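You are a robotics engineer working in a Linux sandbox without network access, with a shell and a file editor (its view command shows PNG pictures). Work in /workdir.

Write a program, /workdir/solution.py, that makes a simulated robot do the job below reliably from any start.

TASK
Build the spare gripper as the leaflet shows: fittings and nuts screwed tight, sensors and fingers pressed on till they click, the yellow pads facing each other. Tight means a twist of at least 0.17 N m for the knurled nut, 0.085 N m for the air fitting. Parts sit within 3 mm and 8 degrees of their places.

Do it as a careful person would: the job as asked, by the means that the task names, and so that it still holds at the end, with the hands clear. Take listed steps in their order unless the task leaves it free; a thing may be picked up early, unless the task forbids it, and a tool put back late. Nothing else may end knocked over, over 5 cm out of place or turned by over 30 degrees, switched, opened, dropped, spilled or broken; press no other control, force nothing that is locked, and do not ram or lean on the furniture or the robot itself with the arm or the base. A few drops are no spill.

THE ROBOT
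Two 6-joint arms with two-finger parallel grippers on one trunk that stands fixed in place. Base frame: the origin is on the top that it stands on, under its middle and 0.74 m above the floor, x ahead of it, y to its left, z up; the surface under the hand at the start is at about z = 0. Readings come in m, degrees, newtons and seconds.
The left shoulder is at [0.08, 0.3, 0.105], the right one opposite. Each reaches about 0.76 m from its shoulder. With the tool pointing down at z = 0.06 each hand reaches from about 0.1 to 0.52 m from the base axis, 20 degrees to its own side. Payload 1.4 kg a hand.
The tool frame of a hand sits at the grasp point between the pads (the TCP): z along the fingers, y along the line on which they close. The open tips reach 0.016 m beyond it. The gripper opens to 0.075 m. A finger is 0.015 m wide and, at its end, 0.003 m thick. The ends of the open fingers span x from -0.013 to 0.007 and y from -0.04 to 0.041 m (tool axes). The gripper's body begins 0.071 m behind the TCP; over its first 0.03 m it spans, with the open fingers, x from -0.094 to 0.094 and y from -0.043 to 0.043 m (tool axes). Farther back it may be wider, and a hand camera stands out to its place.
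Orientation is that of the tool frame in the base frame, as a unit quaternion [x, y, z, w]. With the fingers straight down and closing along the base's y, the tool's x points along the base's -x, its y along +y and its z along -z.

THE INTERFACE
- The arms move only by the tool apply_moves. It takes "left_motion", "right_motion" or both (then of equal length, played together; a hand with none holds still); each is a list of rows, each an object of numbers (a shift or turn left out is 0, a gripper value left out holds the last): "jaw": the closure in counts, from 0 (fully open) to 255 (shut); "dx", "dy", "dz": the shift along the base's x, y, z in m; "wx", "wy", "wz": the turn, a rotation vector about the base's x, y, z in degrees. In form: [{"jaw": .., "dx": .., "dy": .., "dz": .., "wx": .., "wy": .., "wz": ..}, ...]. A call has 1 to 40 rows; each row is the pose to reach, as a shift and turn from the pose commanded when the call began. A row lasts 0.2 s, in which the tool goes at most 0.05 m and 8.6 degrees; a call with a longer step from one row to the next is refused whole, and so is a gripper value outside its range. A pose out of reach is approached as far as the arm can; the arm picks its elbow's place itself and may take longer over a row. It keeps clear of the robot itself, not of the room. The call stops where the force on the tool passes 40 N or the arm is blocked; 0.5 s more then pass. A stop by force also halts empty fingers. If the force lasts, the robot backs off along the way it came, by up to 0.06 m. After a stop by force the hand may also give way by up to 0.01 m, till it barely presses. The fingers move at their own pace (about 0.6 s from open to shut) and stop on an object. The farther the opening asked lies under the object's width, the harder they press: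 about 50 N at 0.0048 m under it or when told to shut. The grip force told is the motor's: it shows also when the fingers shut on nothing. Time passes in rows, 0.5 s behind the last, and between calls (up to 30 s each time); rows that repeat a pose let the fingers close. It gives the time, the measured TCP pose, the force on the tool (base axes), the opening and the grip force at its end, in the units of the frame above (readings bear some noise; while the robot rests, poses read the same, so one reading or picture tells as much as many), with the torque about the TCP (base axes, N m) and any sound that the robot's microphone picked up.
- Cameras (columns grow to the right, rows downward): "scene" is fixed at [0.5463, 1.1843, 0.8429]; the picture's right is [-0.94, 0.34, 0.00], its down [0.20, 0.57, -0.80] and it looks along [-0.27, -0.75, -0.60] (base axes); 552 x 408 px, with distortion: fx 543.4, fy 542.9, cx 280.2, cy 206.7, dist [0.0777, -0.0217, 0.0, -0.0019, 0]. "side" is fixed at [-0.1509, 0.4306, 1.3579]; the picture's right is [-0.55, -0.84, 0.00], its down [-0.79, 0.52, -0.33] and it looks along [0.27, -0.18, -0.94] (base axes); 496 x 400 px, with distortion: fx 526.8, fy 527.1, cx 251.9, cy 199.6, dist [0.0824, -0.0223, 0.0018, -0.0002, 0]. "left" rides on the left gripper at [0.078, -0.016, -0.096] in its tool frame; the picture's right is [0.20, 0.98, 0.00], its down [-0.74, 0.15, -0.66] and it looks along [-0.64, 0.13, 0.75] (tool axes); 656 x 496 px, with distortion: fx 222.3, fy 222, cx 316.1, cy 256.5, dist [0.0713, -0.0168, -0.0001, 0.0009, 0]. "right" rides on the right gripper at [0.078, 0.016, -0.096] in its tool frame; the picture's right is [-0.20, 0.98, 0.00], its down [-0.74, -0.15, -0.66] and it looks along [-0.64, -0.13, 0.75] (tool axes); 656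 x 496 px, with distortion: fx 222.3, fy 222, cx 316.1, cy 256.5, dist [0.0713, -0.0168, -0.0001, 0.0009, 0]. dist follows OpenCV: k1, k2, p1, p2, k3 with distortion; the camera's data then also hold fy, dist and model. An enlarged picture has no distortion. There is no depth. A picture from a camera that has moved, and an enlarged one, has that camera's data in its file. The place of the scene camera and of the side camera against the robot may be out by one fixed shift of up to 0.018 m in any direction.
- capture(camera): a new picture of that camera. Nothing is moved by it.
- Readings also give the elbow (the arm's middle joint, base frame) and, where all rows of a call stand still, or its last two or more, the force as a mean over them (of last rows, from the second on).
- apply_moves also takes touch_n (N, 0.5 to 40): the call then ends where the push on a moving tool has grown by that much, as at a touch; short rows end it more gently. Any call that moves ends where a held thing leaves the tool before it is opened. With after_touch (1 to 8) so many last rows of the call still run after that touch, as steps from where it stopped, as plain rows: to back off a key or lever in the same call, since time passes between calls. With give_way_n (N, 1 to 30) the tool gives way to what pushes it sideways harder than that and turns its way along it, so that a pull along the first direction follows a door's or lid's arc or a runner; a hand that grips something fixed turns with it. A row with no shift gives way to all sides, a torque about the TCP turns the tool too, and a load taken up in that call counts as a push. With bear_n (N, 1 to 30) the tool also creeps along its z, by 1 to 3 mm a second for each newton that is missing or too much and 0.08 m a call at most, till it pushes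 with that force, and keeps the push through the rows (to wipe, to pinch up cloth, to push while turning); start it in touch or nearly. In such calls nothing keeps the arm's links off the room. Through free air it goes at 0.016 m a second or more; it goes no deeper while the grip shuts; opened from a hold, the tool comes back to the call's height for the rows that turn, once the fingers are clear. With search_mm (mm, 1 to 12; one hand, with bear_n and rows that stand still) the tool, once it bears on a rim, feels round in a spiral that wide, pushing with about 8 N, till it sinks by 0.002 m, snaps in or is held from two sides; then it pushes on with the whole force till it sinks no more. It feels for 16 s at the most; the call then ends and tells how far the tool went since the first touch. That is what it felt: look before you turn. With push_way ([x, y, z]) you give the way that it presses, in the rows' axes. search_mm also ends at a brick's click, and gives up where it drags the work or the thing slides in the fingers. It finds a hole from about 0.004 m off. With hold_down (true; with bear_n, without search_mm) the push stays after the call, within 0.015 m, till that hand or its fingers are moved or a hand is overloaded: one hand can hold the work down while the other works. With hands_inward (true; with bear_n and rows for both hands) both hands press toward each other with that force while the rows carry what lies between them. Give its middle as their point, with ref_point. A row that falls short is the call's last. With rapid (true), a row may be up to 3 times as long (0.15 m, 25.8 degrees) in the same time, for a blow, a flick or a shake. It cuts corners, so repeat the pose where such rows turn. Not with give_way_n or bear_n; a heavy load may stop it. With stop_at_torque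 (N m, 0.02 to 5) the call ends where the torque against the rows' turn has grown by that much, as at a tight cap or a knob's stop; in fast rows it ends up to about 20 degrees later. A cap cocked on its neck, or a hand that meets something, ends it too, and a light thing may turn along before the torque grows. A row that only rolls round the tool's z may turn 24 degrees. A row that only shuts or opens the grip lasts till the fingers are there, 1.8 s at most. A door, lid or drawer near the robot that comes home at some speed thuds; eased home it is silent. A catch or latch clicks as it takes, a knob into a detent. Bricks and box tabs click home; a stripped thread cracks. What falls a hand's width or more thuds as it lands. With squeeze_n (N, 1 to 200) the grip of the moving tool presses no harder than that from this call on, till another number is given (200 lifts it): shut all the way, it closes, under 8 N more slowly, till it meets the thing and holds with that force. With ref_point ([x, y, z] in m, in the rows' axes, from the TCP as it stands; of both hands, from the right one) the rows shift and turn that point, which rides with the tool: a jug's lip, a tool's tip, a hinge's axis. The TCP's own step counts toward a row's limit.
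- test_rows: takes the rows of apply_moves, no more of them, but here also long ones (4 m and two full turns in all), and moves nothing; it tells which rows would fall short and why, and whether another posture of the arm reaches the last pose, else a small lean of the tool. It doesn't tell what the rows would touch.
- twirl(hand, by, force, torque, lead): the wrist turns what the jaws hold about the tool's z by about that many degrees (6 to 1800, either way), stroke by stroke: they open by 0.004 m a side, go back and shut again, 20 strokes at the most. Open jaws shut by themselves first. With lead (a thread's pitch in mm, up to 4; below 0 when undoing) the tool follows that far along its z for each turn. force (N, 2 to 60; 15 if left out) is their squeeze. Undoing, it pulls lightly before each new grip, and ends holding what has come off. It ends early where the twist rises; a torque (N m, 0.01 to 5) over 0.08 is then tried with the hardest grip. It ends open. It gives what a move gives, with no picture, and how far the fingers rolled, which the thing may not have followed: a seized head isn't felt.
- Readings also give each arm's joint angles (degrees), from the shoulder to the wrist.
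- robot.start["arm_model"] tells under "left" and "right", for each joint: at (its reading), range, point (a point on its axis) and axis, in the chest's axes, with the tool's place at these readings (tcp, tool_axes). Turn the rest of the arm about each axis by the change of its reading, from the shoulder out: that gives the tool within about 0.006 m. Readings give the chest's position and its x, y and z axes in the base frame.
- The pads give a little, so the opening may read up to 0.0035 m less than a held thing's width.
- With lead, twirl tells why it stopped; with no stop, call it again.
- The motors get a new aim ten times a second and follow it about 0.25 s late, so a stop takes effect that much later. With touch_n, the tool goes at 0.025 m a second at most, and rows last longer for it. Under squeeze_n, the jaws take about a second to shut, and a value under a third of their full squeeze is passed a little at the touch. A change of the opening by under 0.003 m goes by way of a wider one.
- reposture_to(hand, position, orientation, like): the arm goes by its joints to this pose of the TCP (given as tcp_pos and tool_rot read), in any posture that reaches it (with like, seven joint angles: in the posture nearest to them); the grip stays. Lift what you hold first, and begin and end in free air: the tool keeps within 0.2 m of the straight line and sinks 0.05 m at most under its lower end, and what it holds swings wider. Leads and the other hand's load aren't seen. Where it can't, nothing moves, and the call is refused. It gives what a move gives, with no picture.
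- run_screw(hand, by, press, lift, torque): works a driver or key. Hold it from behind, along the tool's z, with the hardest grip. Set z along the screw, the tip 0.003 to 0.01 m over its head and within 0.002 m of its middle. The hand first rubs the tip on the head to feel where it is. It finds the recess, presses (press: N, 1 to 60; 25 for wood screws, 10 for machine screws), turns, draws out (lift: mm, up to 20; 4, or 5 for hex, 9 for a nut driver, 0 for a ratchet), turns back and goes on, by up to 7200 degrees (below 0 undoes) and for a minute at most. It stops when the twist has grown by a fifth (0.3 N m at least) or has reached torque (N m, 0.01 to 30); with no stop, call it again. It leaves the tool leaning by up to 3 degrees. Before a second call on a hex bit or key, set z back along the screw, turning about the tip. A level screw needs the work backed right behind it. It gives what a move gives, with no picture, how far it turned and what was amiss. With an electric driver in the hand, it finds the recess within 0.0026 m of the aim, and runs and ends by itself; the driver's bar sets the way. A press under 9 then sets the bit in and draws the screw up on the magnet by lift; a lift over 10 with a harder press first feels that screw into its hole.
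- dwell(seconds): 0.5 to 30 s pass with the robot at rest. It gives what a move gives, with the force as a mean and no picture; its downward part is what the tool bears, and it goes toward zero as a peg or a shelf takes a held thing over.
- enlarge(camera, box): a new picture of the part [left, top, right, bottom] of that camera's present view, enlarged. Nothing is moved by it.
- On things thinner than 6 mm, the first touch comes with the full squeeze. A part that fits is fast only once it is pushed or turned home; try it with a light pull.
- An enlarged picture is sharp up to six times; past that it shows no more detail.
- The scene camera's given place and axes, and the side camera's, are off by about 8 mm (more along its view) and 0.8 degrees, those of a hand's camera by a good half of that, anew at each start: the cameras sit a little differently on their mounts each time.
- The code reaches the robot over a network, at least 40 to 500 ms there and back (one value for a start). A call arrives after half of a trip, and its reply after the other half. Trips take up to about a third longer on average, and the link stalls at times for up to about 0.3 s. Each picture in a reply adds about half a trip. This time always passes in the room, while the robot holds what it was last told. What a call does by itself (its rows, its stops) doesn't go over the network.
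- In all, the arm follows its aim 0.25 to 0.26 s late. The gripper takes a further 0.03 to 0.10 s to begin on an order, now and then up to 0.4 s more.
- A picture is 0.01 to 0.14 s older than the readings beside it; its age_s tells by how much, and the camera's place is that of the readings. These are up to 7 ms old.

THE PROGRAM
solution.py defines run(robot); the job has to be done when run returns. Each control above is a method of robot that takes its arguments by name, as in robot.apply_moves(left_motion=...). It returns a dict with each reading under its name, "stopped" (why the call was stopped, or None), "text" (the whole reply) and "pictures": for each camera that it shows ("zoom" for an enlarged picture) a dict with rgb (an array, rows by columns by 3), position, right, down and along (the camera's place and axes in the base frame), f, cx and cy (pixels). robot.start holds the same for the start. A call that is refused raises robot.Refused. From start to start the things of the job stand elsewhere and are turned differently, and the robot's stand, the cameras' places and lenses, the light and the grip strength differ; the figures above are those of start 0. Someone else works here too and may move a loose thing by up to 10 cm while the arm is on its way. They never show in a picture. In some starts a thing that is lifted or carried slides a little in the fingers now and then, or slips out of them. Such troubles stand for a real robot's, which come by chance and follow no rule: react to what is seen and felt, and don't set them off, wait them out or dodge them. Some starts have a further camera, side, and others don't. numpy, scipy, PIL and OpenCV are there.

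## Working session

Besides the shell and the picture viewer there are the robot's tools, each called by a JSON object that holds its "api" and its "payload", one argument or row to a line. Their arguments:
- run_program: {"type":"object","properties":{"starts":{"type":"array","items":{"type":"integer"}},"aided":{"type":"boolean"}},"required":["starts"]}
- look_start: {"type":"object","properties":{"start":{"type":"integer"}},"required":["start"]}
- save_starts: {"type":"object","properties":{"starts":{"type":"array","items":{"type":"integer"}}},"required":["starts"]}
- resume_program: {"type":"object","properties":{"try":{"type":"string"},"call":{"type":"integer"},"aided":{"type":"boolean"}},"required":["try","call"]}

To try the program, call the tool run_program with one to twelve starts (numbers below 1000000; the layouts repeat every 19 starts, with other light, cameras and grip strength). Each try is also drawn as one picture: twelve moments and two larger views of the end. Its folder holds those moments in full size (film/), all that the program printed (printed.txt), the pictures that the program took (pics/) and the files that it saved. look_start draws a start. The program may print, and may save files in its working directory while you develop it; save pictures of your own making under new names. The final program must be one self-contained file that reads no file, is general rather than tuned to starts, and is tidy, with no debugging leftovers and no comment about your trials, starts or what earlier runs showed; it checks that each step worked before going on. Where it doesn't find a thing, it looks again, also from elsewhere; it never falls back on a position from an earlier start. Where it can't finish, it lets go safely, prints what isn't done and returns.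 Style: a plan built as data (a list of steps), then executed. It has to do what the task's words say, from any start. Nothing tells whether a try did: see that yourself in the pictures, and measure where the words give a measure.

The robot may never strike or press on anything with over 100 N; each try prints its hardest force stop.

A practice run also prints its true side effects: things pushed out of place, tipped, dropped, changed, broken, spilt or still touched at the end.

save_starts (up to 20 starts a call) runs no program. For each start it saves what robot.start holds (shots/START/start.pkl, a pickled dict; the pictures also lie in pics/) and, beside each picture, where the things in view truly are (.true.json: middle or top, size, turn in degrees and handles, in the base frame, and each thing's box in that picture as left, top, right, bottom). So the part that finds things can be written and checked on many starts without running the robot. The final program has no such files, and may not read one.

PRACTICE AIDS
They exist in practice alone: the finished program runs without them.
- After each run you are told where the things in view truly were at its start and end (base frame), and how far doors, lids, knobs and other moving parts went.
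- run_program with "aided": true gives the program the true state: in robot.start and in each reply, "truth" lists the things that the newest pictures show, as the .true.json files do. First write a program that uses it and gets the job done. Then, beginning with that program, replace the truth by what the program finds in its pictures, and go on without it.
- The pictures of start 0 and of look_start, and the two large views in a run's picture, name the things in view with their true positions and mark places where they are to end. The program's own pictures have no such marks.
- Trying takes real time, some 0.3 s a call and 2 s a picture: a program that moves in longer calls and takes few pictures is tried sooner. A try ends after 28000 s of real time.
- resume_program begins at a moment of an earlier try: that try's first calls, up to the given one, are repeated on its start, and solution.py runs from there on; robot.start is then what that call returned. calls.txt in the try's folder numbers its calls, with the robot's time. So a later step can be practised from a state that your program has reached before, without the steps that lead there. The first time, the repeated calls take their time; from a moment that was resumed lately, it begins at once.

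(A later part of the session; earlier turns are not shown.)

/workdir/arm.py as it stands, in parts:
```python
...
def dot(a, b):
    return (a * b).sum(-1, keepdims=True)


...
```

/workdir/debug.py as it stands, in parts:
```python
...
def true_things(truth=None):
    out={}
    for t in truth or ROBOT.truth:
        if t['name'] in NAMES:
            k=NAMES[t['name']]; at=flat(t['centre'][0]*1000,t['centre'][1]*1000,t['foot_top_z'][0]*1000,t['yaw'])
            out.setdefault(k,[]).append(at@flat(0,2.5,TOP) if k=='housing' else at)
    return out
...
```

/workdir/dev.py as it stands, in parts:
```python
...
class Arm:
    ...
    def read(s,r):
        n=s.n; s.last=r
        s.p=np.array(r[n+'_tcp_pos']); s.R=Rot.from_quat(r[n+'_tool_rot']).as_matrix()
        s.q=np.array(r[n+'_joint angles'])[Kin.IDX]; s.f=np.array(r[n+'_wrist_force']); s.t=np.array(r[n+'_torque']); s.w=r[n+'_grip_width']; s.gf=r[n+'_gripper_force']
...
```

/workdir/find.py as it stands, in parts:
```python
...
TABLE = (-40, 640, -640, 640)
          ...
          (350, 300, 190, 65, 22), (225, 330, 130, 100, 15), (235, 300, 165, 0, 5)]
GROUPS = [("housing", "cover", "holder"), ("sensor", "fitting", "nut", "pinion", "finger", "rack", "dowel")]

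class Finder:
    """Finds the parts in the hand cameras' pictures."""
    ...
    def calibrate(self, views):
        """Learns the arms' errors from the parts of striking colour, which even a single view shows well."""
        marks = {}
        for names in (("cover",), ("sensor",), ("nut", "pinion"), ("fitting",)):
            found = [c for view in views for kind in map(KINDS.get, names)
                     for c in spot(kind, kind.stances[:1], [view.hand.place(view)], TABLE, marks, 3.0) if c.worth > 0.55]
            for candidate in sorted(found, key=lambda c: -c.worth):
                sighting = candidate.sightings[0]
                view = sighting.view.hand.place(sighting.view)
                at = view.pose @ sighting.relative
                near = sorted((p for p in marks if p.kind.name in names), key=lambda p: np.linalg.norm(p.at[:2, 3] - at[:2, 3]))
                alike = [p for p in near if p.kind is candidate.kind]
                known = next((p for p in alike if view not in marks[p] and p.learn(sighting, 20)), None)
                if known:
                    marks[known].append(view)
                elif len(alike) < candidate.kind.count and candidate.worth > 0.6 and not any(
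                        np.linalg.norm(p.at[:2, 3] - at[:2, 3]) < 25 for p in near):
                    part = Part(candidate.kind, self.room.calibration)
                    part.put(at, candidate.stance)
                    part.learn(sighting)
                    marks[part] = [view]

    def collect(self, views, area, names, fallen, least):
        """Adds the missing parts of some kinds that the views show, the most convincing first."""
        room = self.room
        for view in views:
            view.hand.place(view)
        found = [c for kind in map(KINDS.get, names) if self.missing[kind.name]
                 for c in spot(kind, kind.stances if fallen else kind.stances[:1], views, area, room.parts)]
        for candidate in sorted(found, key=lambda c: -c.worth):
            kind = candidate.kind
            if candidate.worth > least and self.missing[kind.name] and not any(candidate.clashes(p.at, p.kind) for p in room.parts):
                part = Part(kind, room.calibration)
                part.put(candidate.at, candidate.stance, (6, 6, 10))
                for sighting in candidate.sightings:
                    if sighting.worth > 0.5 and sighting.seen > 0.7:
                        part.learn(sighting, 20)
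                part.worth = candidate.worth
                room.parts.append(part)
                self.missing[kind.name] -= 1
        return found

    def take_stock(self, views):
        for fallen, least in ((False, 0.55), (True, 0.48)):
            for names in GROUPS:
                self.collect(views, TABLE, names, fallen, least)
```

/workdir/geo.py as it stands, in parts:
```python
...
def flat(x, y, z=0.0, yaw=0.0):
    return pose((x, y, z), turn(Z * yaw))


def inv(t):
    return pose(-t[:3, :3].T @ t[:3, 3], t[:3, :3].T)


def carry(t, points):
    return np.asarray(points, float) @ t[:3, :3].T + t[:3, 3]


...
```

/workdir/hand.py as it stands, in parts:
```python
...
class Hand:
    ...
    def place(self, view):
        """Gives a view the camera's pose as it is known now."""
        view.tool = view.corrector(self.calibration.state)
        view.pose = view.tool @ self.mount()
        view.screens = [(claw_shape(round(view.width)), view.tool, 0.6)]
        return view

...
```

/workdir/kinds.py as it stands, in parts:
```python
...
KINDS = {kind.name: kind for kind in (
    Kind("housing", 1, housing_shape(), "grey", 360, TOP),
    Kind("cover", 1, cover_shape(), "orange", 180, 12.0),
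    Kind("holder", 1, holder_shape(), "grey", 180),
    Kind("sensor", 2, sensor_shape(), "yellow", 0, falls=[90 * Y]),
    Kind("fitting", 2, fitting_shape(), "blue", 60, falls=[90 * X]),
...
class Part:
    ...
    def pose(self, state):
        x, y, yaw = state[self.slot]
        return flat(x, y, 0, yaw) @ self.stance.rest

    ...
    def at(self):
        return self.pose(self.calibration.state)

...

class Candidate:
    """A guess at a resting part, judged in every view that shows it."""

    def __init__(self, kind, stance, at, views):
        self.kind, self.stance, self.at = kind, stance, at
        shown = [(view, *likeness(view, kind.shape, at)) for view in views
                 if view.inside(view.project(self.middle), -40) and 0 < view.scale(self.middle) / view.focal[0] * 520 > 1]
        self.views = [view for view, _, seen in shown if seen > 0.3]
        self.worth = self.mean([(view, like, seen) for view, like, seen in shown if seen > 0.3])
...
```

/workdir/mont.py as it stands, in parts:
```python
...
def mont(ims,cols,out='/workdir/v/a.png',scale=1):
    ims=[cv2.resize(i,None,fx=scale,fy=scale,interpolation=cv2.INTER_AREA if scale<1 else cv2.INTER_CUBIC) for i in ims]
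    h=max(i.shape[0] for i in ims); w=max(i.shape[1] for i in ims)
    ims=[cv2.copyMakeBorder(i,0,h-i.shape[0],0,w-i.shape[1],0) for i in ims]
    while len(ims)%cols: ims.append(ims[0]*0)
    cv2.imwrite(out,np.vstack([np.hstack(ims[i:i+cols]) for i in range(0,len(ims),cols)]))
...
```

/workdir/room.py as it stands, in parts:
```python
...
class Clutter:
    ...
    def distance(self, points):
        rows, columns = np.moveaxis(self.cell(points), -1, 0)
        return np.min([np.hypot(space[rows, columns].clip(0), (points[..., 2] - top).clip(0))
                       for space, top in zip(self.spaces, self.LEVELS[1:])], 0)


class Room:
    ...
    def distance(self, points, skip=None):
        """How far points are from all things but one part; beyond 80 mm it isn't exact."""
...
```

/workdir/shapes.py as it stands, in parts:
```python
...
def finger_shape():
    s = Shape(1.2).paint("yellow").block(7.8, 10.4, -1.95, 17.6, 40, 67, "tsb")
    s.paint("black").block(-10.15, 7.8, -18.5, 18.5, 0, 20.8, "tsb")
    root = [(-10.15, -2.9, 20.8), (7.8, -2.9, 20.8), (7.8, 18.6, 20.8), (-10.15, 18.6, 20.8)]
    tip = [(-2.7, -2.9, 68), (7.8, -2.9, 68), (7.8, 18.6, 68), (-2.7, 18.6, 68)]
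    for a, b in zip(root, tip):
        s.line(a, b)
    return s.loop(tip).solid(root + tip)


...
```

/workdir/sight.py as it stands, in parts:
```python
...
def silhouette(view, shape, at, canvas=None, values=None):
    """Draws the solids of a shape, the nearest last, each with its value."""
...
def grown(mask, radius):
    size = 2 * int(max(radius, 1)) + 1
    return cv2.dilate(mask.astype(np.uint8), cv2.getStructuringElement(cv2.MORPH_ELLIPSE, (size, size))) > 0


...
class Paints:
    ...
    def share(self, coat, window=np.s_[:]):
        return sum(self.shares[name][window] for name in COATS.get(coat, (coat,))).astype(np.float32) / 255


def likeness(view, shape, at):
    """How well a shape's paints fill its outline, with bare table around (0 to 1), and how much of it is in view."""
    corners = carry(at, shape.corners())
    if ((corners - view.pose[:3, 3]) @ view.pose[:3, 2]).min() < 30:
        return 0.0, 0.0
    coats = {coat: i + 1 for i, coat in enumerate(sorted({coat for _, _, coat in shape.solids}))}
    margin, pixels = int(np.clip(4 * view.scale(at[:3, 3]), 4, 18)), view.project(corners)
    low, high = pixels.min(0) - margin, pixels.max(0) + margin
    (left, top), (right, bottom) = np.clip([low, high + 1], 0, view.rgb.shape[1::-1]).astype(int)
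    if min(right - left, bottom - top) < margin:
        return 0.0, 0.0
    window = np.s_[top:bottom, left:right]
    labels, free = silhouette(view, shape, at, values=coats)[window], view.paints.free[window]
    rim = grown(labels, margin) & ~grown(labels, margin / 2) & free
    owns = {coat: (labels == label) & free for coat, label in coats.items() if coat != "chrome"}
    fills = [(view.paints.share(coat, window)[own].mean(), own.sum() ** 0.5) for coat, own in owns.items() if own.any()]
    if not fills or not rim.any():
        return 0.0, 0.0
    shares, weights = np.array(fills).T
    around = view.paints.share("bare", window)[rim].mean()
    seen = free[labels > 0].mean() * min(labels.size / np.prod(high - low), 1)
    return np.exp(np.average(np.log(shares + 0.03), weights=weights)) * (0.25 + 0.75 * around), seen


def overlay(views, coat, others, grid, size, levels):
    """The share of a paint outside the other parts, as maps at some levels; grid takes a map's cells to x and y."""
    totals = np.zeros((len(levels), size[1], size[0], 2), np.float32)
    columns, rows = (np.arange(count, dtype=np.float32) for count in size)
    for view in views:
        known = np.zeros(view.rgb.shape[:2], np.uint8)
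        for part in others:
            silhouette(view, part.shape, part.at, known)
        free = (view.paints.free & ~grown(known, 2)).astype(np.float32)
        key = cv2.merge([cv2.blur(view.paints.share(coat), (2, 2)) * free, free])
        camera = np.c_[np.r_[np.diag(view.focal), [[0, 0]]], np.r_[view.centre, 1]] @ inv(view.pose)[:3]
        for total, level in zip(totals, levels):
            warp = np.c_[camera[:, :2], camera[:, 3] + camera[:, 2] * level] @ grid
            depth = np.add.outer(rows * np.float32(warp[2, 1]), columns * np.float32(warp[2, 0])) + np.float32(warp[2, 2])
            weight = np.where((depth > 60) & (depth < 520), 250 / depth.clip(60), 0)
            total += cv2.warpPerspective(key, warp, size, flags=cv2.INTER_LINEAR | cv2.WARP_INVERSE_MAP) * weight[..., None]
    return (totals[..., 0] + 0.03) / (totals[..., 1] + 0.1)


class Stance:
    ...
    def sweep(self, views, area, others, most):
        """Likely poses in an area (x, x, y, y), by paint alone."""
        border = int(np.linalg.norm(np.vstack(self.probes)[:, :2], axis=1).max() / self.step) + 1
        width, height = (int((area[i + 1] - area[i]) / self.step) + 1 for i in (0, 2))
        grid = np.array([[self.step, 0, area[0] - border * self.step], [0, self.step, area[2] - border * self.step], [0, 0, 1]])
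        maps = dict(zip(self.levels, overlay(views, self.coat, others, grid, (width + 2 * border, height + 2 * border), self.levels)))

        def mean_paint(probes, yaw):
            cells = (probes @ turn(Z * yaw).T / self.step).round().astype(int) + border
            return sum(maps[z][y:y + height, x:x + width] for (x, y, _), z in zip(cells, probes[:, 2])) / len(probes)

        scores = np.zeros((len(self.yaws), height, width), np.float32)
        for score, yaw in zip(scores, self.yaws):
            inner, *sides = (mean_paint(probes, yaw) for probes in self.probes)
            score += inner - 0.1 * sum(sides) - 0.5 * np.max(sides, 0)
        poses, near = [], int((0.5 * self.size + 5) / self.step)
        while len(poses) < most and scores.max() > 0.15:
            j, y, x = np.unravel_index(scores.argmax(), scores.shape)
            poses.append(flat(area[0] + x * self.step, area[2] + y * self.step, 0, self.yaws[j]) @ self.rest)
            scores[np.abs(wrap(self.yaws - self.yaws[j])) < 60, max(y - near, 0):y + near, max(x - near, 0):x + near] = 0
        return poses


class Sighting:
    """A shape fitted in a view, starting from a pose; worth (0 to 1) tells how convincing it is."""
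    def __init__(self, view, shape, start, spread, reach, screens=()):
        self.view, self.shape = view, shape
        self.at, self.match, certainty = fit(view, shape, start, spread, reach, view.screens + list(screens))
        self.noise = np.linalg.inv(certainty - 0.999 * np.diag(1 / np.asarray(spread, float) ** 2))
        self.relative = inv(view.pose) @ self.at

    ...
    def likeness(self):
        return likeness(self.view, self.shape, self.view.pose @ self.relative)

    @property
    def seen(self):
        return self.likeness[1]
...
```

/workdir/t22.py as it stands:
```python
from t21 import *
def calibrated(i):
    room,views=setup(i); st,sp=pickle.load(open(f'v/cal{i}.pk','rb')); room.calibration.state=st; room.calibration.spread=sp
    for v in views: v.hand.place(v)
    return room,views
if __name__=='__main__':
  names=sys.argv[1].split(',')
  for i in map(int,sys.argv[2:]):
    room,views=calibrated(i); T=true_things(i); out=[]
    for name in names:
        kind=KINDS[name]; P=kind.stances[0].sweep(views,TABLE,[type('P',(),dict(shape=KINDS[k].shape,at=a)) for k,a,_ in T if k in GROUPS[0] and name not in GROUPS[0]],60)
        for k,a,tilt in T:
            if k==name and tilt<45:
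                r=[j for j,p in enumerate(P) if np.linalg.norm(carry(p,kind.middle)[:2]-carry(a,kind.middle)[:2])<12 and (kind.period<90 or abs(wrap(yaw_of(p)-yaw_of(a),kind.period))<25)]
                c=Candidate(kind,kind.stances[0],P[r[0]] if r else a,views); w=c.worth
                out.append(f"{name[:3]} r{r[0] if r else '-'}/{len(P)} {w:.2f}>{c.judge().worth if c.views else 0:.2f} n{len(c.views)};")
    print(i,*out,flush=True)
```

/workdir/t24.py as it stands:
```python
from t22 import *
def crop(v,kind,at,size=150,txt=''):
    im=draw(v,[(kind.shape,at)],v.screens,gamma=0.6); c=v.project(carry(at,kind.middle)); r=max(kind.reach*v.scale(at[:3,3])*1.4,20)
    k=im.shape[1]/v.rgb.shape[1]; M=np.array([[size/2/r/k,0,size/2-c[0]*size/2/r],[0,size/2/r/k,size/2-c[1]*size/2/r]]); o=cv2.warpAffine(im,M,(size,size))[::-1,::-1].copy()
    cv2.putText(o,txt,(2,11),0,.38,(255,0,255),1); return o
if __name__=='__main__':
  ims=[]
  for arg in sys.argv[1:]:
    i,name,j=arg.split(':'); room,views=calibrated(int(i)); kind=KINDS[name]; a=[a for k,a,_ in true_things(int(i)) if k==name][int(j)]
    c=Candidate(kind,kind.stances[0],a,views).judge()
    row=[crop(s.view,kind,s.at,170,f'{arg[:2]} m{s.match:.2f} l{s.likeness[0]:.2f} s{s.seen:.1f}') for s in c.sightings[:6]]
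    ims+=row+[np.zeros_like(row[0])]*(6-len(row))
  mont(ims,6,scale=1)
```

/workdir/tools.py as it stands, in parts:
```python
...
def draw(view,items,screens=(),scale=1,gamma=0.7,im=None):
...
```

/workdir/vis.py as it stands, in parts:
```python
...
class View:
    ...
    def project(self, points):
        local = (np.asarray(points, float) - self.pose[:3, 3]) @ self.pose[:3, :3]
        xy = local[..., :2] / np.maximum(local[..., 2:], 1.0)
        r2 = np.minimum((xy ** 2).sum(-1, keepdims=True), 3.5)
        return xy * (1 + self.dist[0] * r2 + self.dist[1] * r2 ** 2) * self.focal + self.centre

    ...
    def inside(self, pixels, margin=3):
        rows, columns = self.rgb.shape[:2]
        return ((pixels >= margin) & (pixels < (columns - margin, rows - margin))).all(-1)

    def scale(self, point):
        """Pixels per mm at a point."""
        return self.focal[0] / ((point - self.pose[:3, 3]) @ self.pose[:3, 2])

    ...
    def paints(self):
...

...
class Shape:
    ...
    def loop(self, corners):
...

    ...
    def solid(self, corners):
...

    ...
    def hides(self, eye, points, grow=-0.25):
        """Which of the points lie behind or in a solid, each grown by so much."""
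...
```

View /workdir/v/a.png

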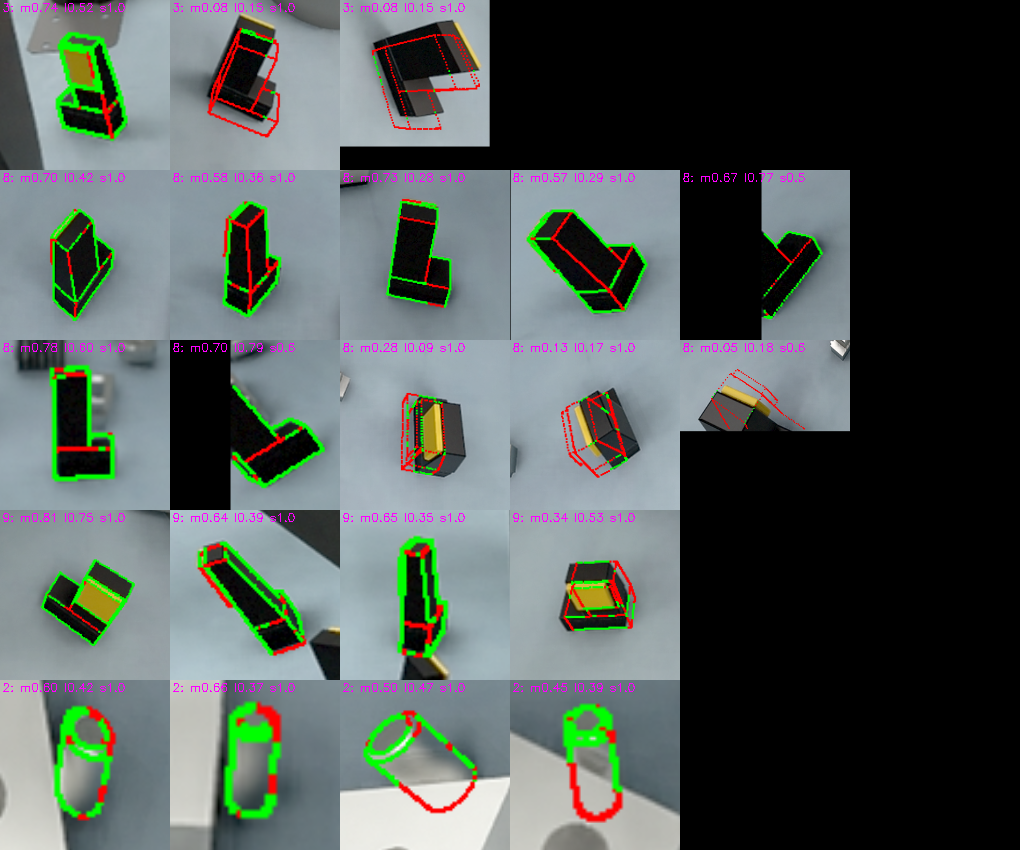

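```bash
cd /workdir && python3 - <<'EOF'
s=open('shapes.py').read()
s=s.replace('''    return s.loop(tip).solid(root + tip)''','''    waist = list(0.6 * np.array(root) + 0.4 * np.array(tip))
    return s.loop(tip).solid(root + waist).solid(waist + tip)''')
open('shapes.py','w').write(s)
s=open('sight.py').read()
a=s.index('def likeness('); b=s.index('def overlay(')
s=s[:a]+'''def likeness(view, shape, at, screens=()):
    """How well a shape's paints fill its outline, with bare table around (0 to 1), and how much of it is in view."""
    corners, eye = carry(at, shape.corners()), view.pose[:3, 3]
    if ((corners - eye) @ view.pose[:3, 2]).min() < 30:
        return 0.0, 0.0
    coats = {coat: i + 1 for i, coat in enumerate(sorted({coat for _, _, coat in shape.solids}))}
    margin, pixels = int(np.clip(4 * view.scale(at[:3, 3]), 4, 18)), view.project(corners)
    low, high = pixels.min(0) - margin, pixels.max(0) + margin
    (left, top), (right, bottom) = np.clip([low, high + 1], 0, view.rgb.shape[1::-1]).astype(int)
    if min(right - left, bottom - top) < margin:
        return 0.0, 0.0
    window = np.s_[top:bottom, left:right]
    labels, free = silhouette(view, shape, at, values=coats)[window], view.paints.free[window]
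    rim = grown(labels, margin) & ~grown(labels, margin / 2)
    for other, where, _ in screens:
        outside = ~grown(silhouette(view, other, where)[window], 2)
        rim &= outside
        if other.hides(carry(inv(where), eye), carry(inv(where), corners)).any():
            free = free & outside
    owns = {coat: (labels == label) & free for coat, label in coats.items() if coat != "chrome"}
    fills = [(view.paints.share(coat, window)[own].mean(), own.sum() ** 0.7) for coat, own in owns.items() if own.any()]
    if not fills:
        return 0.0, 0.0
    shares, weights = np.array(fills).T
    around = (view.paints.share("bare", window)[rim & free].sum() + 10) / ((rim & free).sum() + 20)
    seen = free[labels > 0].mean() * min(labels.size / np.prod(high - low), 1)
    return np.exp(np.average(np.log(shares + 0.03), weights=weights)) * (0.25 + 0.75 * around), seen


'''+s[b:]
s=s.replace('''        self.view, self.shape = view, shape
        self.at, self.match''','''        self.view, self.shape, self.screens = view, shape, screens
        self.at, self.match''')
s=s.replace("self.view.pose @ self.relative)\n\n    @property\n    def seen","self.view.pose @ self.relative, self.screens)\n\n    @property\n    def seen")
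open('sight.py','w').write(s)
s=open('kinds.py').read()
a=s.index('class Candidate:')
s=s[:a]+'''def neighbours(kind, at, parts):
    """The parts near a place, as screens that may hide something of it."""
    return [(part.shape, part.at, 0.5) for part in parts
            if np.linalg.norm(part.middle - carry(at, kind.middle)) < part.kind.reach + kind.reach + 30]


class Candidate:
    """A guess at a resting part, judged in every view that shows it."""

    def __init__(self, kind, stance, at, views, others):
        self.kind, self.stance, self.at, self.screens = kind, stance, at, neighbours(kind, at, others)
        shown = [(view, *likeness(view, kind.shape, at, self.screens)) for view in views
                 if view.inside(view.project(self.middle), -40) and 0 < view.scale(self.middle) / view.focal[0] * 520 > 1]
        self.views = [view for view, _, seen in shown if seen > 0.3]
        self.worth = self.mean([(view, like, seen) for view, like, seen in shown if seen > 0.3])

    @property
    def middle(self):
        return carry(self.at, self.kind.middle)

    def mean(self, scores):
        """The mean of the views' scores; a view counts by its size, and for less if it disagrees."""
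        weights = [seen ** 2 * min(view.scale(self.middle), 2.0) * (0.5 + score) for view, score, seen in scores]
        return (np.dot(weights, [score for _, score, _ in scores]) + 0.06) / (sum(weights) + 0.2)

    def judge(self, slack=1.0):
        """Fits the edges in each view; slack widens the play that the cameras' poses are given."""
        tilt = slack * 0.5 if self.stance.upright else 4.0
        spread, self.sightings = (4 * slack, 4 * slack, 1.5 * slack, tilt, tilt, 10), []
        for reach in (2 * self.stance.step, self.stance.step):
            self.sightings = [Sighting(view, self.kind.shape, self.at, spread, reach, self.screens) for view in self.views]
            self.sightings.sort(key=lambda sighting: -sighting.worth * sighting.seen)
            self.at = self.sightings[0].at
        self.worth = self.mean([(s.view, s.worth, s.seen) for s in self.sightings]) - 0.04 * (not self.stance.upright)
        return self

    def clashes(self, part):
        return min(part.shape.distance(carry(inv(part.at), self.middle[None]))[0],
                   self.kind.shape.distance(carry(inv(self.at), part.middle[None]))[0]) < 4


def spot(kind, stances, views, area, others, slack=1.0):
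    """The likeliest candidates for a kind of part where none of the other parts is, the best first."""
    found = [Candidate(kind, stance, at, views, others) for stance in stances for at in stance.sweep(views, area, others, 16)]
    found = [c for c in found if c.worth > 0.31 and not any(map(c.clashes, others))]
    found.sort(key=lambda candidate: -candidate.worth)
    return sorted((c.judge(slack) for c in found[:kind.count + 2 + len(stances)]), key=lambda c: -c.worth)
'''
open('kinds.py','w').write(s)
s=open('find.py').read()
s=s.replace("not any(candidate.clashes(p.at, p.kind) for p in room.parts)","not any(map(candidate.clashes, room.parts))")
s=s.replace('''GROUPS = [("housing", "cover", "holder"), ("sensor", "fitting", "nut", "pinion", "finger", "rack", "dowel")]''','''GROUPS = [("housing", "cover", "holder"), ("nut", "pinion", "fitting"), ("sensor", "finger"), ("rack", "dowel")]''')
open('find.py','w').write(s)
EOF
sed -i 's/Candidate(kind,kind.stances\[0\],P\[r\[0\]\] if r else a,views)/Candidate(kind,kind.stances[0],P[r[0]] if r else a,views,[])/' t22.py; sed -i 's/a,views).judge/a,views,[]).judge/' t24.py
export OMP_NUM_THREADS=1; (python3 t21.py 0 1 2 3 4 5 6 7 8 9 > v/o1.txt 2>&1 &  python3 t21.py 10 11 12 13 14 15 16 17 18 > v/o2.txt 2>&1; wait); cat v/o1.txt v/o2.txt | sed 's/(d999,y[0-9]*)//'
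```

```text
0 9+22s hol76 cov69 hou68 pin76 nut70 nut69 fit63 fit61 fin77 sen69 sen63 fin57 rac51 MISSED [('rack', [187, 452]), ('dowel', [230, -189]), ('dowel', [200, -91])]
1 9+17s hol85 cov69 hou61 nut73 pin72 nut67 fit66 fit66 fin71 sen70 sen69 fin61 dow68 dow67 rac60 rac58 MISSED []
2 8+16s hol82 cov72 hou60 nut73 pin72 fit70 nut69 fit66 sen75 fin73 sen72 fin66 rac67 dow65 rac58(d0,y179) MISSED [('rack', [457, 390]), ('dowel', [363, -371])]
3 8+18s hol85 cov72 hou66 pin74 nut73 fit67 nut63 fit59 fin79 fin78 sen66 rac58 rac56 MISSED [('dowel', [475, -73]), ('dowel', [421, -395]), ('sensor', [165, -158])]
4 8+16s hol82 cov64 hou64 pin76 nut72 fit72 fit65 nut59 sen69 fin67 sen57(d8,y0) dow63 rac61 rac59 dow55 MISSED [('finger', [94, -64])]
5 8+25s hol83 cov69 hou59 pin75 nut73 nut70 fit63 fit58 fin74 sen69 rac60 sen53 fin53(d5,y47) MISSED [('dowel', [397, 18]), ('rack', [288, 445]), ('dowel', [489, -106])]
6 8+21s hol83 hou67 cov65 nut73 nut72 pin68 fit62 fin72 sen66 sen61 rac56 fit~57 rac58 MISSED [('dowel', [448, -357]), ('dowel', [268, -331]), ('finger', [59, -73])]
7 8+24s hol78 cov65 hou64 nut70 nut70 pin62 fit61 fit60 fin74 dow63 fin68 sen54 MISSED [('rack', [335, 521]), ('rack', [25, 444]), ('dowel', [194, 12]), ('sensor', [368, -114])]
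8 7+18s hol80 cov73 hou60 nut68 nut68 pin67 fit64 fit63 fin72 sen70 sen62 rac68 rac55 dow54 MISSED [('dowel', [340, -449]), ('finger', [207, 230])]
9 9+32s hol82 cov69 hou64 pin78 nut70 nut70 fit66 fit64 fin72 sen69 fin52 sen50 rac54 MISSED [('rack', [346, 511]), ('dowel', [497, -122]), ('dowel', [507, -268])]
10 9+25s hol77 cov73 hou72 nut75 pin74 nut73 fit64 fit61 fin73 sen63 sen57 dow62 fin73 MISSED [('rack', [325, 569]), ('rack', [124, 450]), ('dowel', [344, -155])]
11 10+23s hol82 cov68 hou65 nut72 pin71 nut69 fit63 fit63 sen64 sen59(d9,y0) rac65 fin55 dow67 rac52 MISSED [('dowel', [207, 37]), ('finger', [200, 481])]
12 7+25s hol80 cov68 hou66 pin74 nut68 nut66 fit63 fin67 sen64 sen61 rac62 fit58 fin75 MISSED [('rack', [320, 533]), ('dowel', [409, -180]), ('dowel', [278, -193])]
13 9+24s hol81 cov71 hou62 nut74 pin73 nut70 fit62 sen62 sen61 fin56 rac64 fit51 MISSED [('rack', [315, 447]), ('dowel', [207, -255]), ('dowel', [255, -236]), ('finger', [539, 423])]
14 7+22s hol78 hou65 cov65 pin72 nut70 nut64 fit63 fit62 sen57 rac70 dow66 dow62 fin71(d1,y19) sen69 fin~58(d23,y0) MISSED [('rack', [360, 69]), ('finger', [-3, 420])]
15 8+23s hol82 cov74 hou58 nut67 pin67 fit64 nut59 fin74 fin73 sen62 rac64 dow62 fit55 dow65 rac55 MISSED [('sensor', [187, -170])]
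16 9+22s hol82 cov68 hou65 nut74 pin73 fit67 nut65 fit64 fin71 fin70 sen69 rac60 sen53 MISSED [('dowel', [439, 173]), ('rack', [458, 329]), ('dowel', [475, -33])]
17 8+23s hol79 cov65 hou58 nut71 nut66 pin61 fit58 sen67 sen61 fin59(d7,y8) rac62 fit51 fin~69 MISSED [('rack', [223, 102]), ('dowel', [176, 40]), ('dowel', [341, -5])]
18 9+27s hol80 cov70 hou64 pin72 nut72 nut72 fit65 fit59 fin76 fin76 sen62 dow68 rac67 MISSED [('rack', [265, 346]), ('dowel', [519, -74]), ('sensor', [306, -105])]
```

```bash
cd /workdir && cat > t25.py <<'EOF'
from t22 import *
for i in map(int,sys.argv[2:]):
    room,views=calibrated(i); T=true_things(i); F=Finder(room); names=sys.argv[1].split(',')
    for g in GROUPS:
        if names[0] in g: break
        F.collect(views,TABLE,g,False,.55)
    for v in views: v.hand.place(v)
    for name in names:
        kind=KINDS[name]; dist=lambda m:min(np.linalg.norm(carry(a,kind.middle)[:2]-m[:2]) for k,a,_ in T if k==name)
        P=kind.stances[0].sweep(views,TABLE,room.parts,40); C=[Candidate(kind,kind.stances[0],p,views,room.parts) for p in P]
        for j,c in enumerate(C): c.j=j
        C.sort(key=lambda c:-c.worth)
        print(i,name,*[f"{'*' if dist(c.middle)<12 else ''}r{c.j}:{c.worth:.2f}>{c.judge().worth if c.views else 0:.2f}"+('' if dist(c.middle)<12 else f'({c.middle[0]:.0f},{c.middle[1]:.0f})') for n,c in enumerate(C) if n<5 or dist(c.middle)<12],flush=True)
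EOF
export OMP_NUM_THREADS=1; python3 t25.py rack,dowel 0 3 6 & python3 t25.py rack,dowel 9 12 17; wait
```

```text
0 rack r37:0.41>0.41(560,-2) r38:0.40>0.32(574,390) *r1:0.40>0.51 r12:0.40>0.38(60,204) r16:0.40>0.31(41,221) *r0:0.38>0.53
9 rack *r0:0.43>0.54 r18:0.41>0.35(54,-206) r17:0.39>0.31(51,213) r28:0.39>0.28(72,-388) r36:0.38>0.36(86,223) *r1:0.35>0.51
0 dowel r8:0.64>0.25(117,253) r30:0.61>0.26(117,330) r0:0.61>0.29(115,-271) r17:0.61>0.33(215,429) r7:0.60>0.28(116,339) *r1:0.55>0.59 *r11:0.45>0.58
9 dowel r5:0.64>0.37(106,374) r19:0.64>0.37(319,154) r13:0.63>0.21(109,247) r0:0.62>0.31(111,-271) r7:0.61>0.28(108,334) *r1:0.60>0.61 *r2:0.53>0.56
12 rack *r0:0.50>0.62 r1:0.42>0.41(281,391) r13:0.41>0.38(59,200) r12:0.39>0.28(71,385) r22:0.38>0.31(39,213) *r2:0.31>0.49
12 dowel r17:0.68>0.19(-32,-151) r16:0.66>0.44(297,221) r4:0.66>0.24(111,248) r3:0.62>0.37(107,372) r12:0.62>0.21(115,-260) *r1:0.57>0.58 *r0:0.54>0.61
3 rack *r4:0.48>0.56 *r1:0.44>0.41 *r0:0.44>0.58 r5:0.44>0.42(68,-210) r10:0.43>0.33(68,210) *r2:0.41>0.48
3 dowel r10:0.67>0.25(115,236) r4:0.67>0.38(113,373) r7:0.64>0.29(114,333) r8:0.63>0.23(115,246) r35:0.62>0.25(115,361) *r0:0.47>0.49
6 rack *r0:0.48>0.54 r27:0.45>0.43(562,455) *r1:0.44>0.56 *r2:0.40>0.47 r30:0.40>0.33(435,394)
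17 rack *r0:0.45>0.62 r6:0.43>0.32(56,-211) r14:0.43>0.36(67,-213) r30:0.40>0.26(502,448) r19:0.38>0.28(72,390) *r1:0.38>0.48 *r2:0.34>0.48
6 dowel r15:0.68>0.23(112,-259) r4:0.66>0.22(114,253) r8:0.62>0.36(110,374) r22:0.61>0.35(258,5) r6:0.61>0.38(108,-373) *r1:0.55>0.61 *r2:0.54>0.59
17 dowel r3:0.63>0.37(108,377) r4:0.63>0.21(111,250) r24:0.62>0.32(96,-169) r7:0.61>0.27(110,337) r25:0.61>0.25(111,329) *r0:0.56>0.61 *r1:0.55>0.62
```

```bash
cd /workdir && python3 - <<'EOF'
s=open('sight.py').read()
s=s.replace('''            poses.append(flat(area[0] + x * self.step, area[2] + y * self.step, 0, self.yaws[j]) @ self.rest)''','''            poses.append((flat(area[0] + x * self.step, area[2] + y * self.step, 0, self.yaws[j]) @ self.rest, scores[j, y, x]))''')
s=s.replace('"""Likely poses in an area (x, x, y, y), by paint alone."""','"""Likely poses in an area (x, x, y, y) with their scores, by paint alone."""')
open('sight.py','w').write(s)
s=open('kinds.py').read()
a=s.index('    found = [Candidate(kind, stance, at')
s=s[:a]+'''    found = [(Candidate(kind, stance, at, views, others), score)
             for stance in stances for at, score in stance.sweep(views, area, others, 16)]
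    found = [c for c, score in sorted(found, key=lambda pair: -pair[0].worth - pair[1])
             if c.views and c.worth > 0.2 and not any(map(c.clashes, others))]
    return sorted((c.judge(slack) for c in found[:most or 2 * kind.count + 2 + len(stances)]), key=lambda c: -c.worth)
'''
s=s.replace("def spot(kind, stances, views, area, others, slack=1.0):","def spot(kind, stances, views, area, others, slack=1.0, most=None):")
open('kinds.py','w').write(s)
s=open('find.py').read()
s=s.replace("TABLE, marks, 3.0)","TABLE, marks, 3.0, 3)").replace("(True, 0.48)","(True, 0.46)")
open('find.py','w').write(s)
s=open('t25.py').read()
s=s.replace("P=kind.stances[0].sweep(views,TABLE,room.parts,40);","P=[p for p,_ in kind.stances[0].sweep(views,TABLE,room.parts,40)];")
open('t25.py','w').write(s)
EOF
export OMP_NUM_THREADS=1; (python3 t21.py 0 1 2 3 4 5 6 7 8 9 > v/o1.txt 2>&1 &  python3 t21.py 10 11 12 13 14 15 16 17 18 > v/o2.txt 2>&1; wait); cat v/o1.txt v/o2.txt | sed -E 's/\(d999,y[0-9]*\)//; s/ [a-z]{3}(6|7|8)[0-9]( |$)/ /g; s/ [a-z]{3}(6|7|8)[0-9]( |$)/ /g;s/ [a-z]{3}(6|7|8)[0-9]( |$)/ /g'
```

```text
0 9+23s fit62 fin57 dow59 rac53 rac51 dow~47(d501,y0) MISSED [('dowel', [200, -91])]
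1 9+22s fit66 rac58 MISSED []
2 11+23s fit66 rac58(d0,y179) MISSED [('rack', [457, 390]), ('dowel', [363, -371])]
3 12+27s fit57 rac58 rac56 dow~50(d240,y0) dow~47(d338,y0) MISSED [('dowel', [475, -73]), ('dowel', [421, -395]), ('sensor', [165, -158])]
4 12+24s nut59 sen57(d8,y0) rac59 dow55 MISSED [('finger', [94, -64])]
5 10+31s hou59 fit58 rac59 sen51 fin48(d9,y47) dow~49(d347,y0) MISSED [('dowel', [489, -106])]
6 12+28s fin72 sen59 dow59 rac56 fit~58 rac58 MISSED [('finger', [59, -73])]
7 9+29s fit61 sen54 rac46 MISSED [('rack', [25, 444]), ('sensor', [368, -114])]
8 9+21s fit63 rac55 dow54 dow~49(d613,y0) MISSED [('dowel', [340, -449]), ('finger', [207, 230])]
9 9+28s fit64 dow56 fin52 sen51 rac54 rac51 MISSED []
10 9+18s fit61 sen56 dow59 MISSED [('rack', [325, 569]), ('rack', [124, 450])]
11 10+32s fit63 sen58(d8,y0) dow58 fin55 dow~53(d381,y0) rac52 MISSED [('dowel', [497, -28]), ('finger', [200, 481])]
12 10+27s fin75 sen59 dow58 rac49 MISSED []
13 11+34s sen63 fin56 fit51 fin~46(d26,y0) rac54 MISSED [('finger', [539, 423])]
14 9+25s fit61 fin65(d6,y9) fin58(d7,y19) sen57 rac51 MISSED [('finger', [-3, 420])]
15 10+35s hou58 dow65 fit55 rac55 MISSED [('sensor', [187, -170])]
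16 10+28s fit64 sen53 rac50 MISSED [('dowel', [439, 173])]
17 9+28s hou58 fit58 fin59(d7,y8) fit51 fin~69 rac48 MISSED []
18 9+24s fit65 dow~54(d493,y0) MISSED [('rack', [265, 346]), ('dowel', [519, -74]), ('sensor', [306, -105])]
```

```bash
cd /workdir && cat > t24.py <<'EOF'
from t22 import *
def crop(v,kind,at,size=150,txt='',raw=False):
    im=draw(v,[] if raw else [(kind.shape,at)],v.screens,gamma=0.6); c=v.project(carry(at,kind.middle)); r=max(kind.reach*v.scale(at[:3,3])*1.5,20)
    k=im.shape[1]/v.rgb.shape[1]; M=np.array([[size/2/r/k,0,size/2-c[0]*size/2/r],[0,size/2/r/k,size/2-c[1]*size/2/r]]); o=cv2.warpAffine(im,M,(size,size))[::-1,::-1].copy()
    cv2.putText(o,txt,(2,11),0,.38,(255,0,255),1); return o
if __name__=='__main__':
  ims=[]
  for arg in sys.argv[1:]:
    i,name,x=arg.split(':'); room,views=calibrated(int(i)); kind=KINDS[name]; a=min((a for k,a,_ in true_things(int(i)) if k==name),key=lambda a:abs(a[0,3]-int(x)))
    F=Finder(room)
    for g in GROUPS[:2]:
        if name in g: break
        F.collect(views,TABLE,g,False,.55)
    for v in views: v.hand.place(v)
    c=Candidate(kind,kind.stances[0],a,views,room.parts); print(arg,c.worth,c.judge().worth)
    row=[crop(s.view,kind,s.at,150,f'{i} v{views.index(s.view)} m{s.match:.2f} l{s.likeness[0]:.2f} s{s.seen:.1f}') for s in c.sightings[:5]]+[crop(s.view,kind,s.at,150,raw=True) for s in c.sightings[:2]]
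    ims+=row+[np.zeros_like(row[0])]*(7-len(row))
  mont(ims,7,scale=1)
EOF
OMP_NUM_THREADS=1 python3 t24.py 3:sensor:165 18:sensor:306 4:finger:94 8:finger:207 10:rack:124 18:dowel:519 3:dowel:475
```

```text
3:sensor:165 0.6258936559343964 0.689341098923737
18:sensor:306 0.6855988780439431 0.6631136222782262
4:finger:94 0.6699137119574433 0.6991065197432765
8:finger:207 0.4143477798280502 0.7211963962786188
10:rack:124 0.28230851937012846 0.44202813623797227
18:dowel:519 0.6313108804514497 0.6524750265041902
3:dowel:475 0.5493235369101693 0.6278455968171469
```

View /workdir/v/a.png

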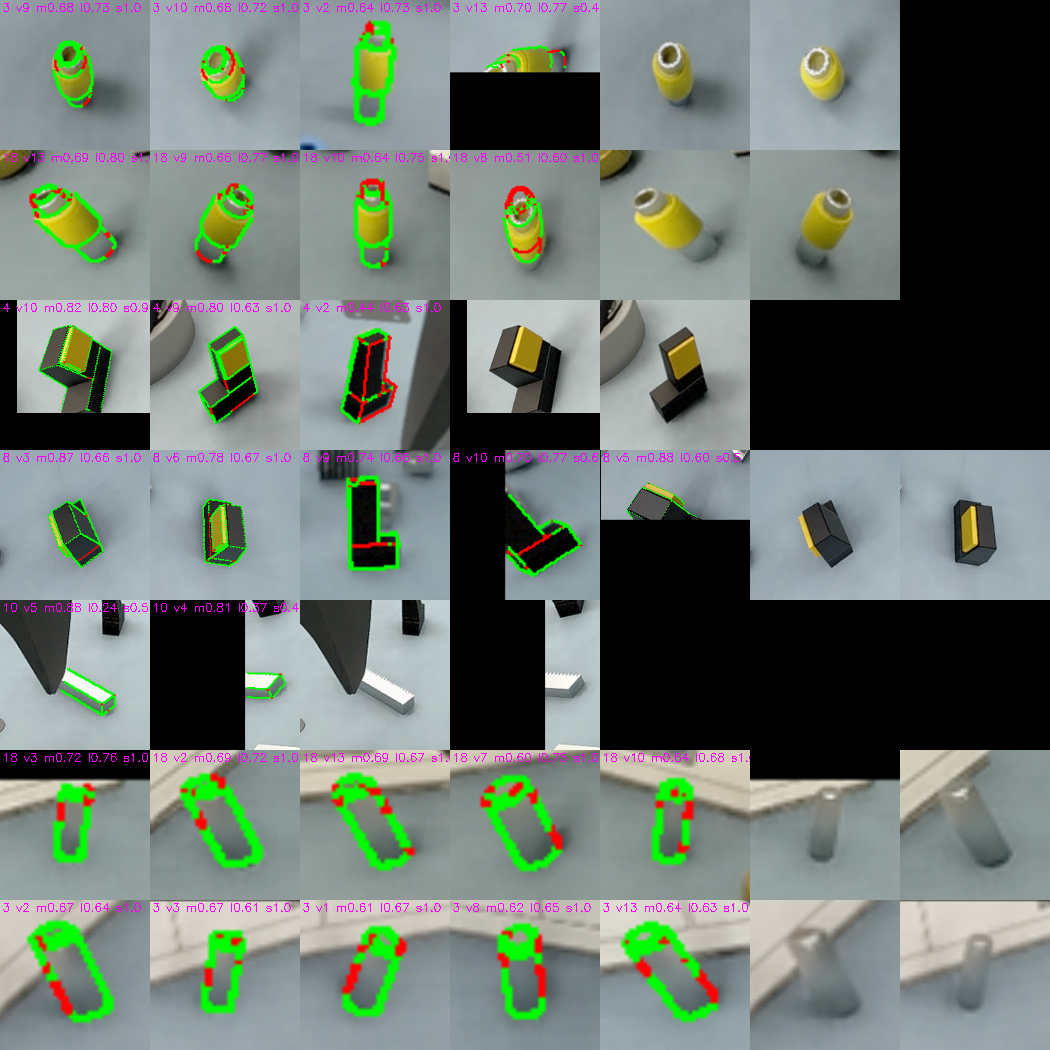

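```bash
cd /workdir && python3 - <<'EOF'
s=open('sight.py').read()
s=s.replace('''    """The share of a paint outside the other parts, as maps at some levels; grid takes a map's cells to x and y."""
    totals = np.zeros((len(levels), size[1], size[0], 2), np.float32)''','''    """For some levels, maps of a paint outside the other parts: its mean share in the views, and the share they agree on.

    grid takes a map's cells to x and y.
    """
    totals = np.zeros((len(levels), size[1], size[0], 3), np.float32)''')
s=s.replace('''        key = cv2.merge([cv2.blur(view.paints.share(coat), (2, 2)) * free, free])
''','''        share = cv2.blur(view.paints.share(coat), (2, 2))
        key = cv2.merge([share * free, np.log(share + 0.02) * free, free])
''')
s=s.replace('''    return (totals[..., 0] + 0.03) / (totals[..., 1] + 0.1)''','''    shares, logs, weights = np.moveaxis(totals, -1, 0)
    return [dict(zip(levels, maps)) for maps in ((shares + 0.03) / (weights + 0.2), np.exp((logs - 0.2) / (weights + 0.2)))]''')
s=s.replace('''        maps = dict(zip(self.levels, overlay(views, self.coat, others, grid, (width + 2 * border, height + 2 * border), self.levels)))

        def mean_paint(probes, yaw):''','''        mean, agreed = overlay(views, self.coat, others, grid, (width + 2 * border, height + 2 * border), self.levels)

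        def paint(maps, probes, yaw):''')
s=s.replace('''            inner, *sides = (mean_paint(probes, yaw) for probes in self.probes)
            score += inner - 0.1 * sum(sides) - 0.5 * np.max(sides, 0)''','''            sides = [paint(agreed, probes, yaw) for probes in self.probes[1:]]
            score += paint(mean, self.probes[0], yaw) - 0.15 * sum(sides) - 0.4 * np.max(sides, 0)''')
open('sight.py','w').write(s)
s=open('t22.py').read()
s=s.replace("P=kind.stances[0].sweep(","P,S=zip(*kind.stances[0].sweep(").replace("GROUPS[0]],60)","GROUPS[0]],60))").replace("""{len(P)} {w:.2f}""","""{S[r[0]] if r else 0:.2f} {w:.2f}""")
open('t22.py','w').write(s)
EOF
export OMP_NUM_THREADS=1; python3 t22.py sensor,rack,dowel,finger 0 2 3 4 5 6 7 & python3 t22.py sensor,rack,dowel,finger 8 11 13 14 16 18 ; wait
```

```text
0 sen r1/0.70 0.50>0.63 n4; sen r0/0.73 0.60>0.69 n6; rac r1/0.66 0.37>0.53 n3; rac r0/0.70 0.41>0.51 n6; dow r2/0.54 0.52>0.57 n5; dow r16/0.44 0.42>0.58 n4; fin r2/0.65 0.43>0.43 n3; fin r0/0.67 0.59>0.77 n6;
8 sen r0/0.75 0.44>0.68 n6; sen r1/0.73 0.32>0.37 n5; rac r1/0.68 0.45>0.55 n6; rac r0/0.76 0.61>0.68 n5; dow r0/0.78 0.52>0.51 n4; dow r1/0.76 0.66>0.52 n4; fin r0/0.63 0.59>0.72 n5; fin r1/0.58 0.58>0.72 n5;
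2 sen r1/0.67 0.50>0.72 n5; sen r0/0.78 0.49>0.72 n5; rac r1/0.71 0.58>0.70 n4; rac r2/0.68 0.36>0.49 n6; dow r2/0.55 0.52>0.65 n3; dow r1/0.56 0.37>0.36 n4; fin r0/0.78 0.50>0.71 n5; fin r2/0.57 0.50>0.73 n5;
11 sen r0/0.75 0.61>0.65 n7; sen r1/0.43 0.56>0.52 n2; rac r0/0.74 0.56>0.65 n5; rac r4/0.59 0.41>0.50 n4; dow r1/0.61 0.65>0.67 n7; dow r4/0.56 0.51>0.59 n4; fin r22/0.36 0.37>0.71 n3; fin r0/0.75 0.55>0.55 n2;
3 sen r0/0.71 0.53>0.66 n5; sen r1/0.68 0.40>0.40 n4; rac r2/0.66 0.45>0.56 n4; rac r0/0.70 0.49>0.58 n6; dow r-/0.00 0.55>0.63 n7; dow r0/0.64 0.49>0.48 n3; fin r3/0.64 0.52>0.78 n3; fin r0/0.78 0.65>0.78 n4;
13 sen r1/0.63 0.50>0.62 n7; sen r0/0.73 0.54>0.65 n7; rac r1/0.73 0.42>0.54 n4; rac r0/0.76 0.54>0.64 n5; dow r0/0.62 0.59>0.64 n3; dow r2/0.59 0.53>0.61 n4; fin r18/0.35 0.51>0.66 n3; fin r0/0.52 0.47>0.69 n6;
14 sen r0/0.73 0.44>0.70 n3; sen r1/0.66 0.66>0.56 n4; rac r2/0.66 0.42>0.51 n6; rac r1/0.72 0.60>0.70 n4; dow r1/0.62 0.53>0.66 n3; dow r0/0.73 0.67>0.61 n4; fin r-/0.00 0.50>0.50 n1; fin r-/0.00 0.72>0.73 n2;
4 sen r4/0.32 0.38>0.57 n1; sen r0/0.76 0.54>0.66 n3; rac r0/0.67 0.49>0.59 n4; rac r1/0.65 0.53>0.58 n5; dow r0/0.75 0.63>0.64 n5; dow r1/0.63 0.61>0.56 n3; fin r11/0.46 0.29>0.40 n3; fin r0/0.76 0.56>0.65 n7;
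16 sen r1/0.65 0.57>0.53 n4; sen r0/0.78 0.47>0.75 n5; rac r0/0.68 0.49>0.60 n4; rac r1/0.63 0.39>0.50 n6; dow r32/0.40 0.42>0.54 n5; dow r1/0.61 0.52>0.61 n7; fin r2/0.63 0.53>0.66 n3; fin r0/0.81 0.49>0.71 n5;
5 sen r1/0.72 0.62>0.69 n7; sen r0/0.73 0.45>0.53 n5; rac r3/0.66 0.51>0.61 n4; rac r0/0.75 0.41>0.59 n4; dow r0/0.63 0.59>0.62 n6; dow r-/0.00 0.35>0.37 n6; fin r0/0.79 0.62>0.74 n2; fin r-/0.00 0.50>0.63 n2;
18 sen r0/0.80 0.37>0.40 n4; sen r1/0.66 0.62>0.62 n4; rac r0/0.76 0.61>0.67 n5; rac r5/0.50 0.34>0.54 n5; dow r-/0.00 0.52>0.61 n4; dow r17/0.44 0.65>0.66 n7; fin r1/0.71 0.56>0.74 n5; fin r8/0.44 0.47>0.75 n3;
6 sen r1/0.51 0.49>0.64 n3; sen r0/0.64 0.47>0.67 n7; rac r1/0.64 0.45>0.56 n5; rac r0/0.66 0.49>0.54 n5; dow r1/0.64 0.60>0.60 n3; dow r0/0.67 0.55>0.59 n5; fin r13/0.42 0.32>0.31 n2; fin r3/0.54 0.43>0.71 n3;
7 sen r0/0.71 0.31>0.34 n6; sen r1/0.62 0.61>0.56 n4; rac r0/0.60 0.31>0.46 n4; rac r-/0.00 0.29>0.43 n1; dow r0/0.71 0.61>0.60 n8; dow r2/0.60 0.53>0.60 n4; fin r0/0.58 0.63>0.74 n3; fin r10/0.37 0.48>0.68 n3;
```

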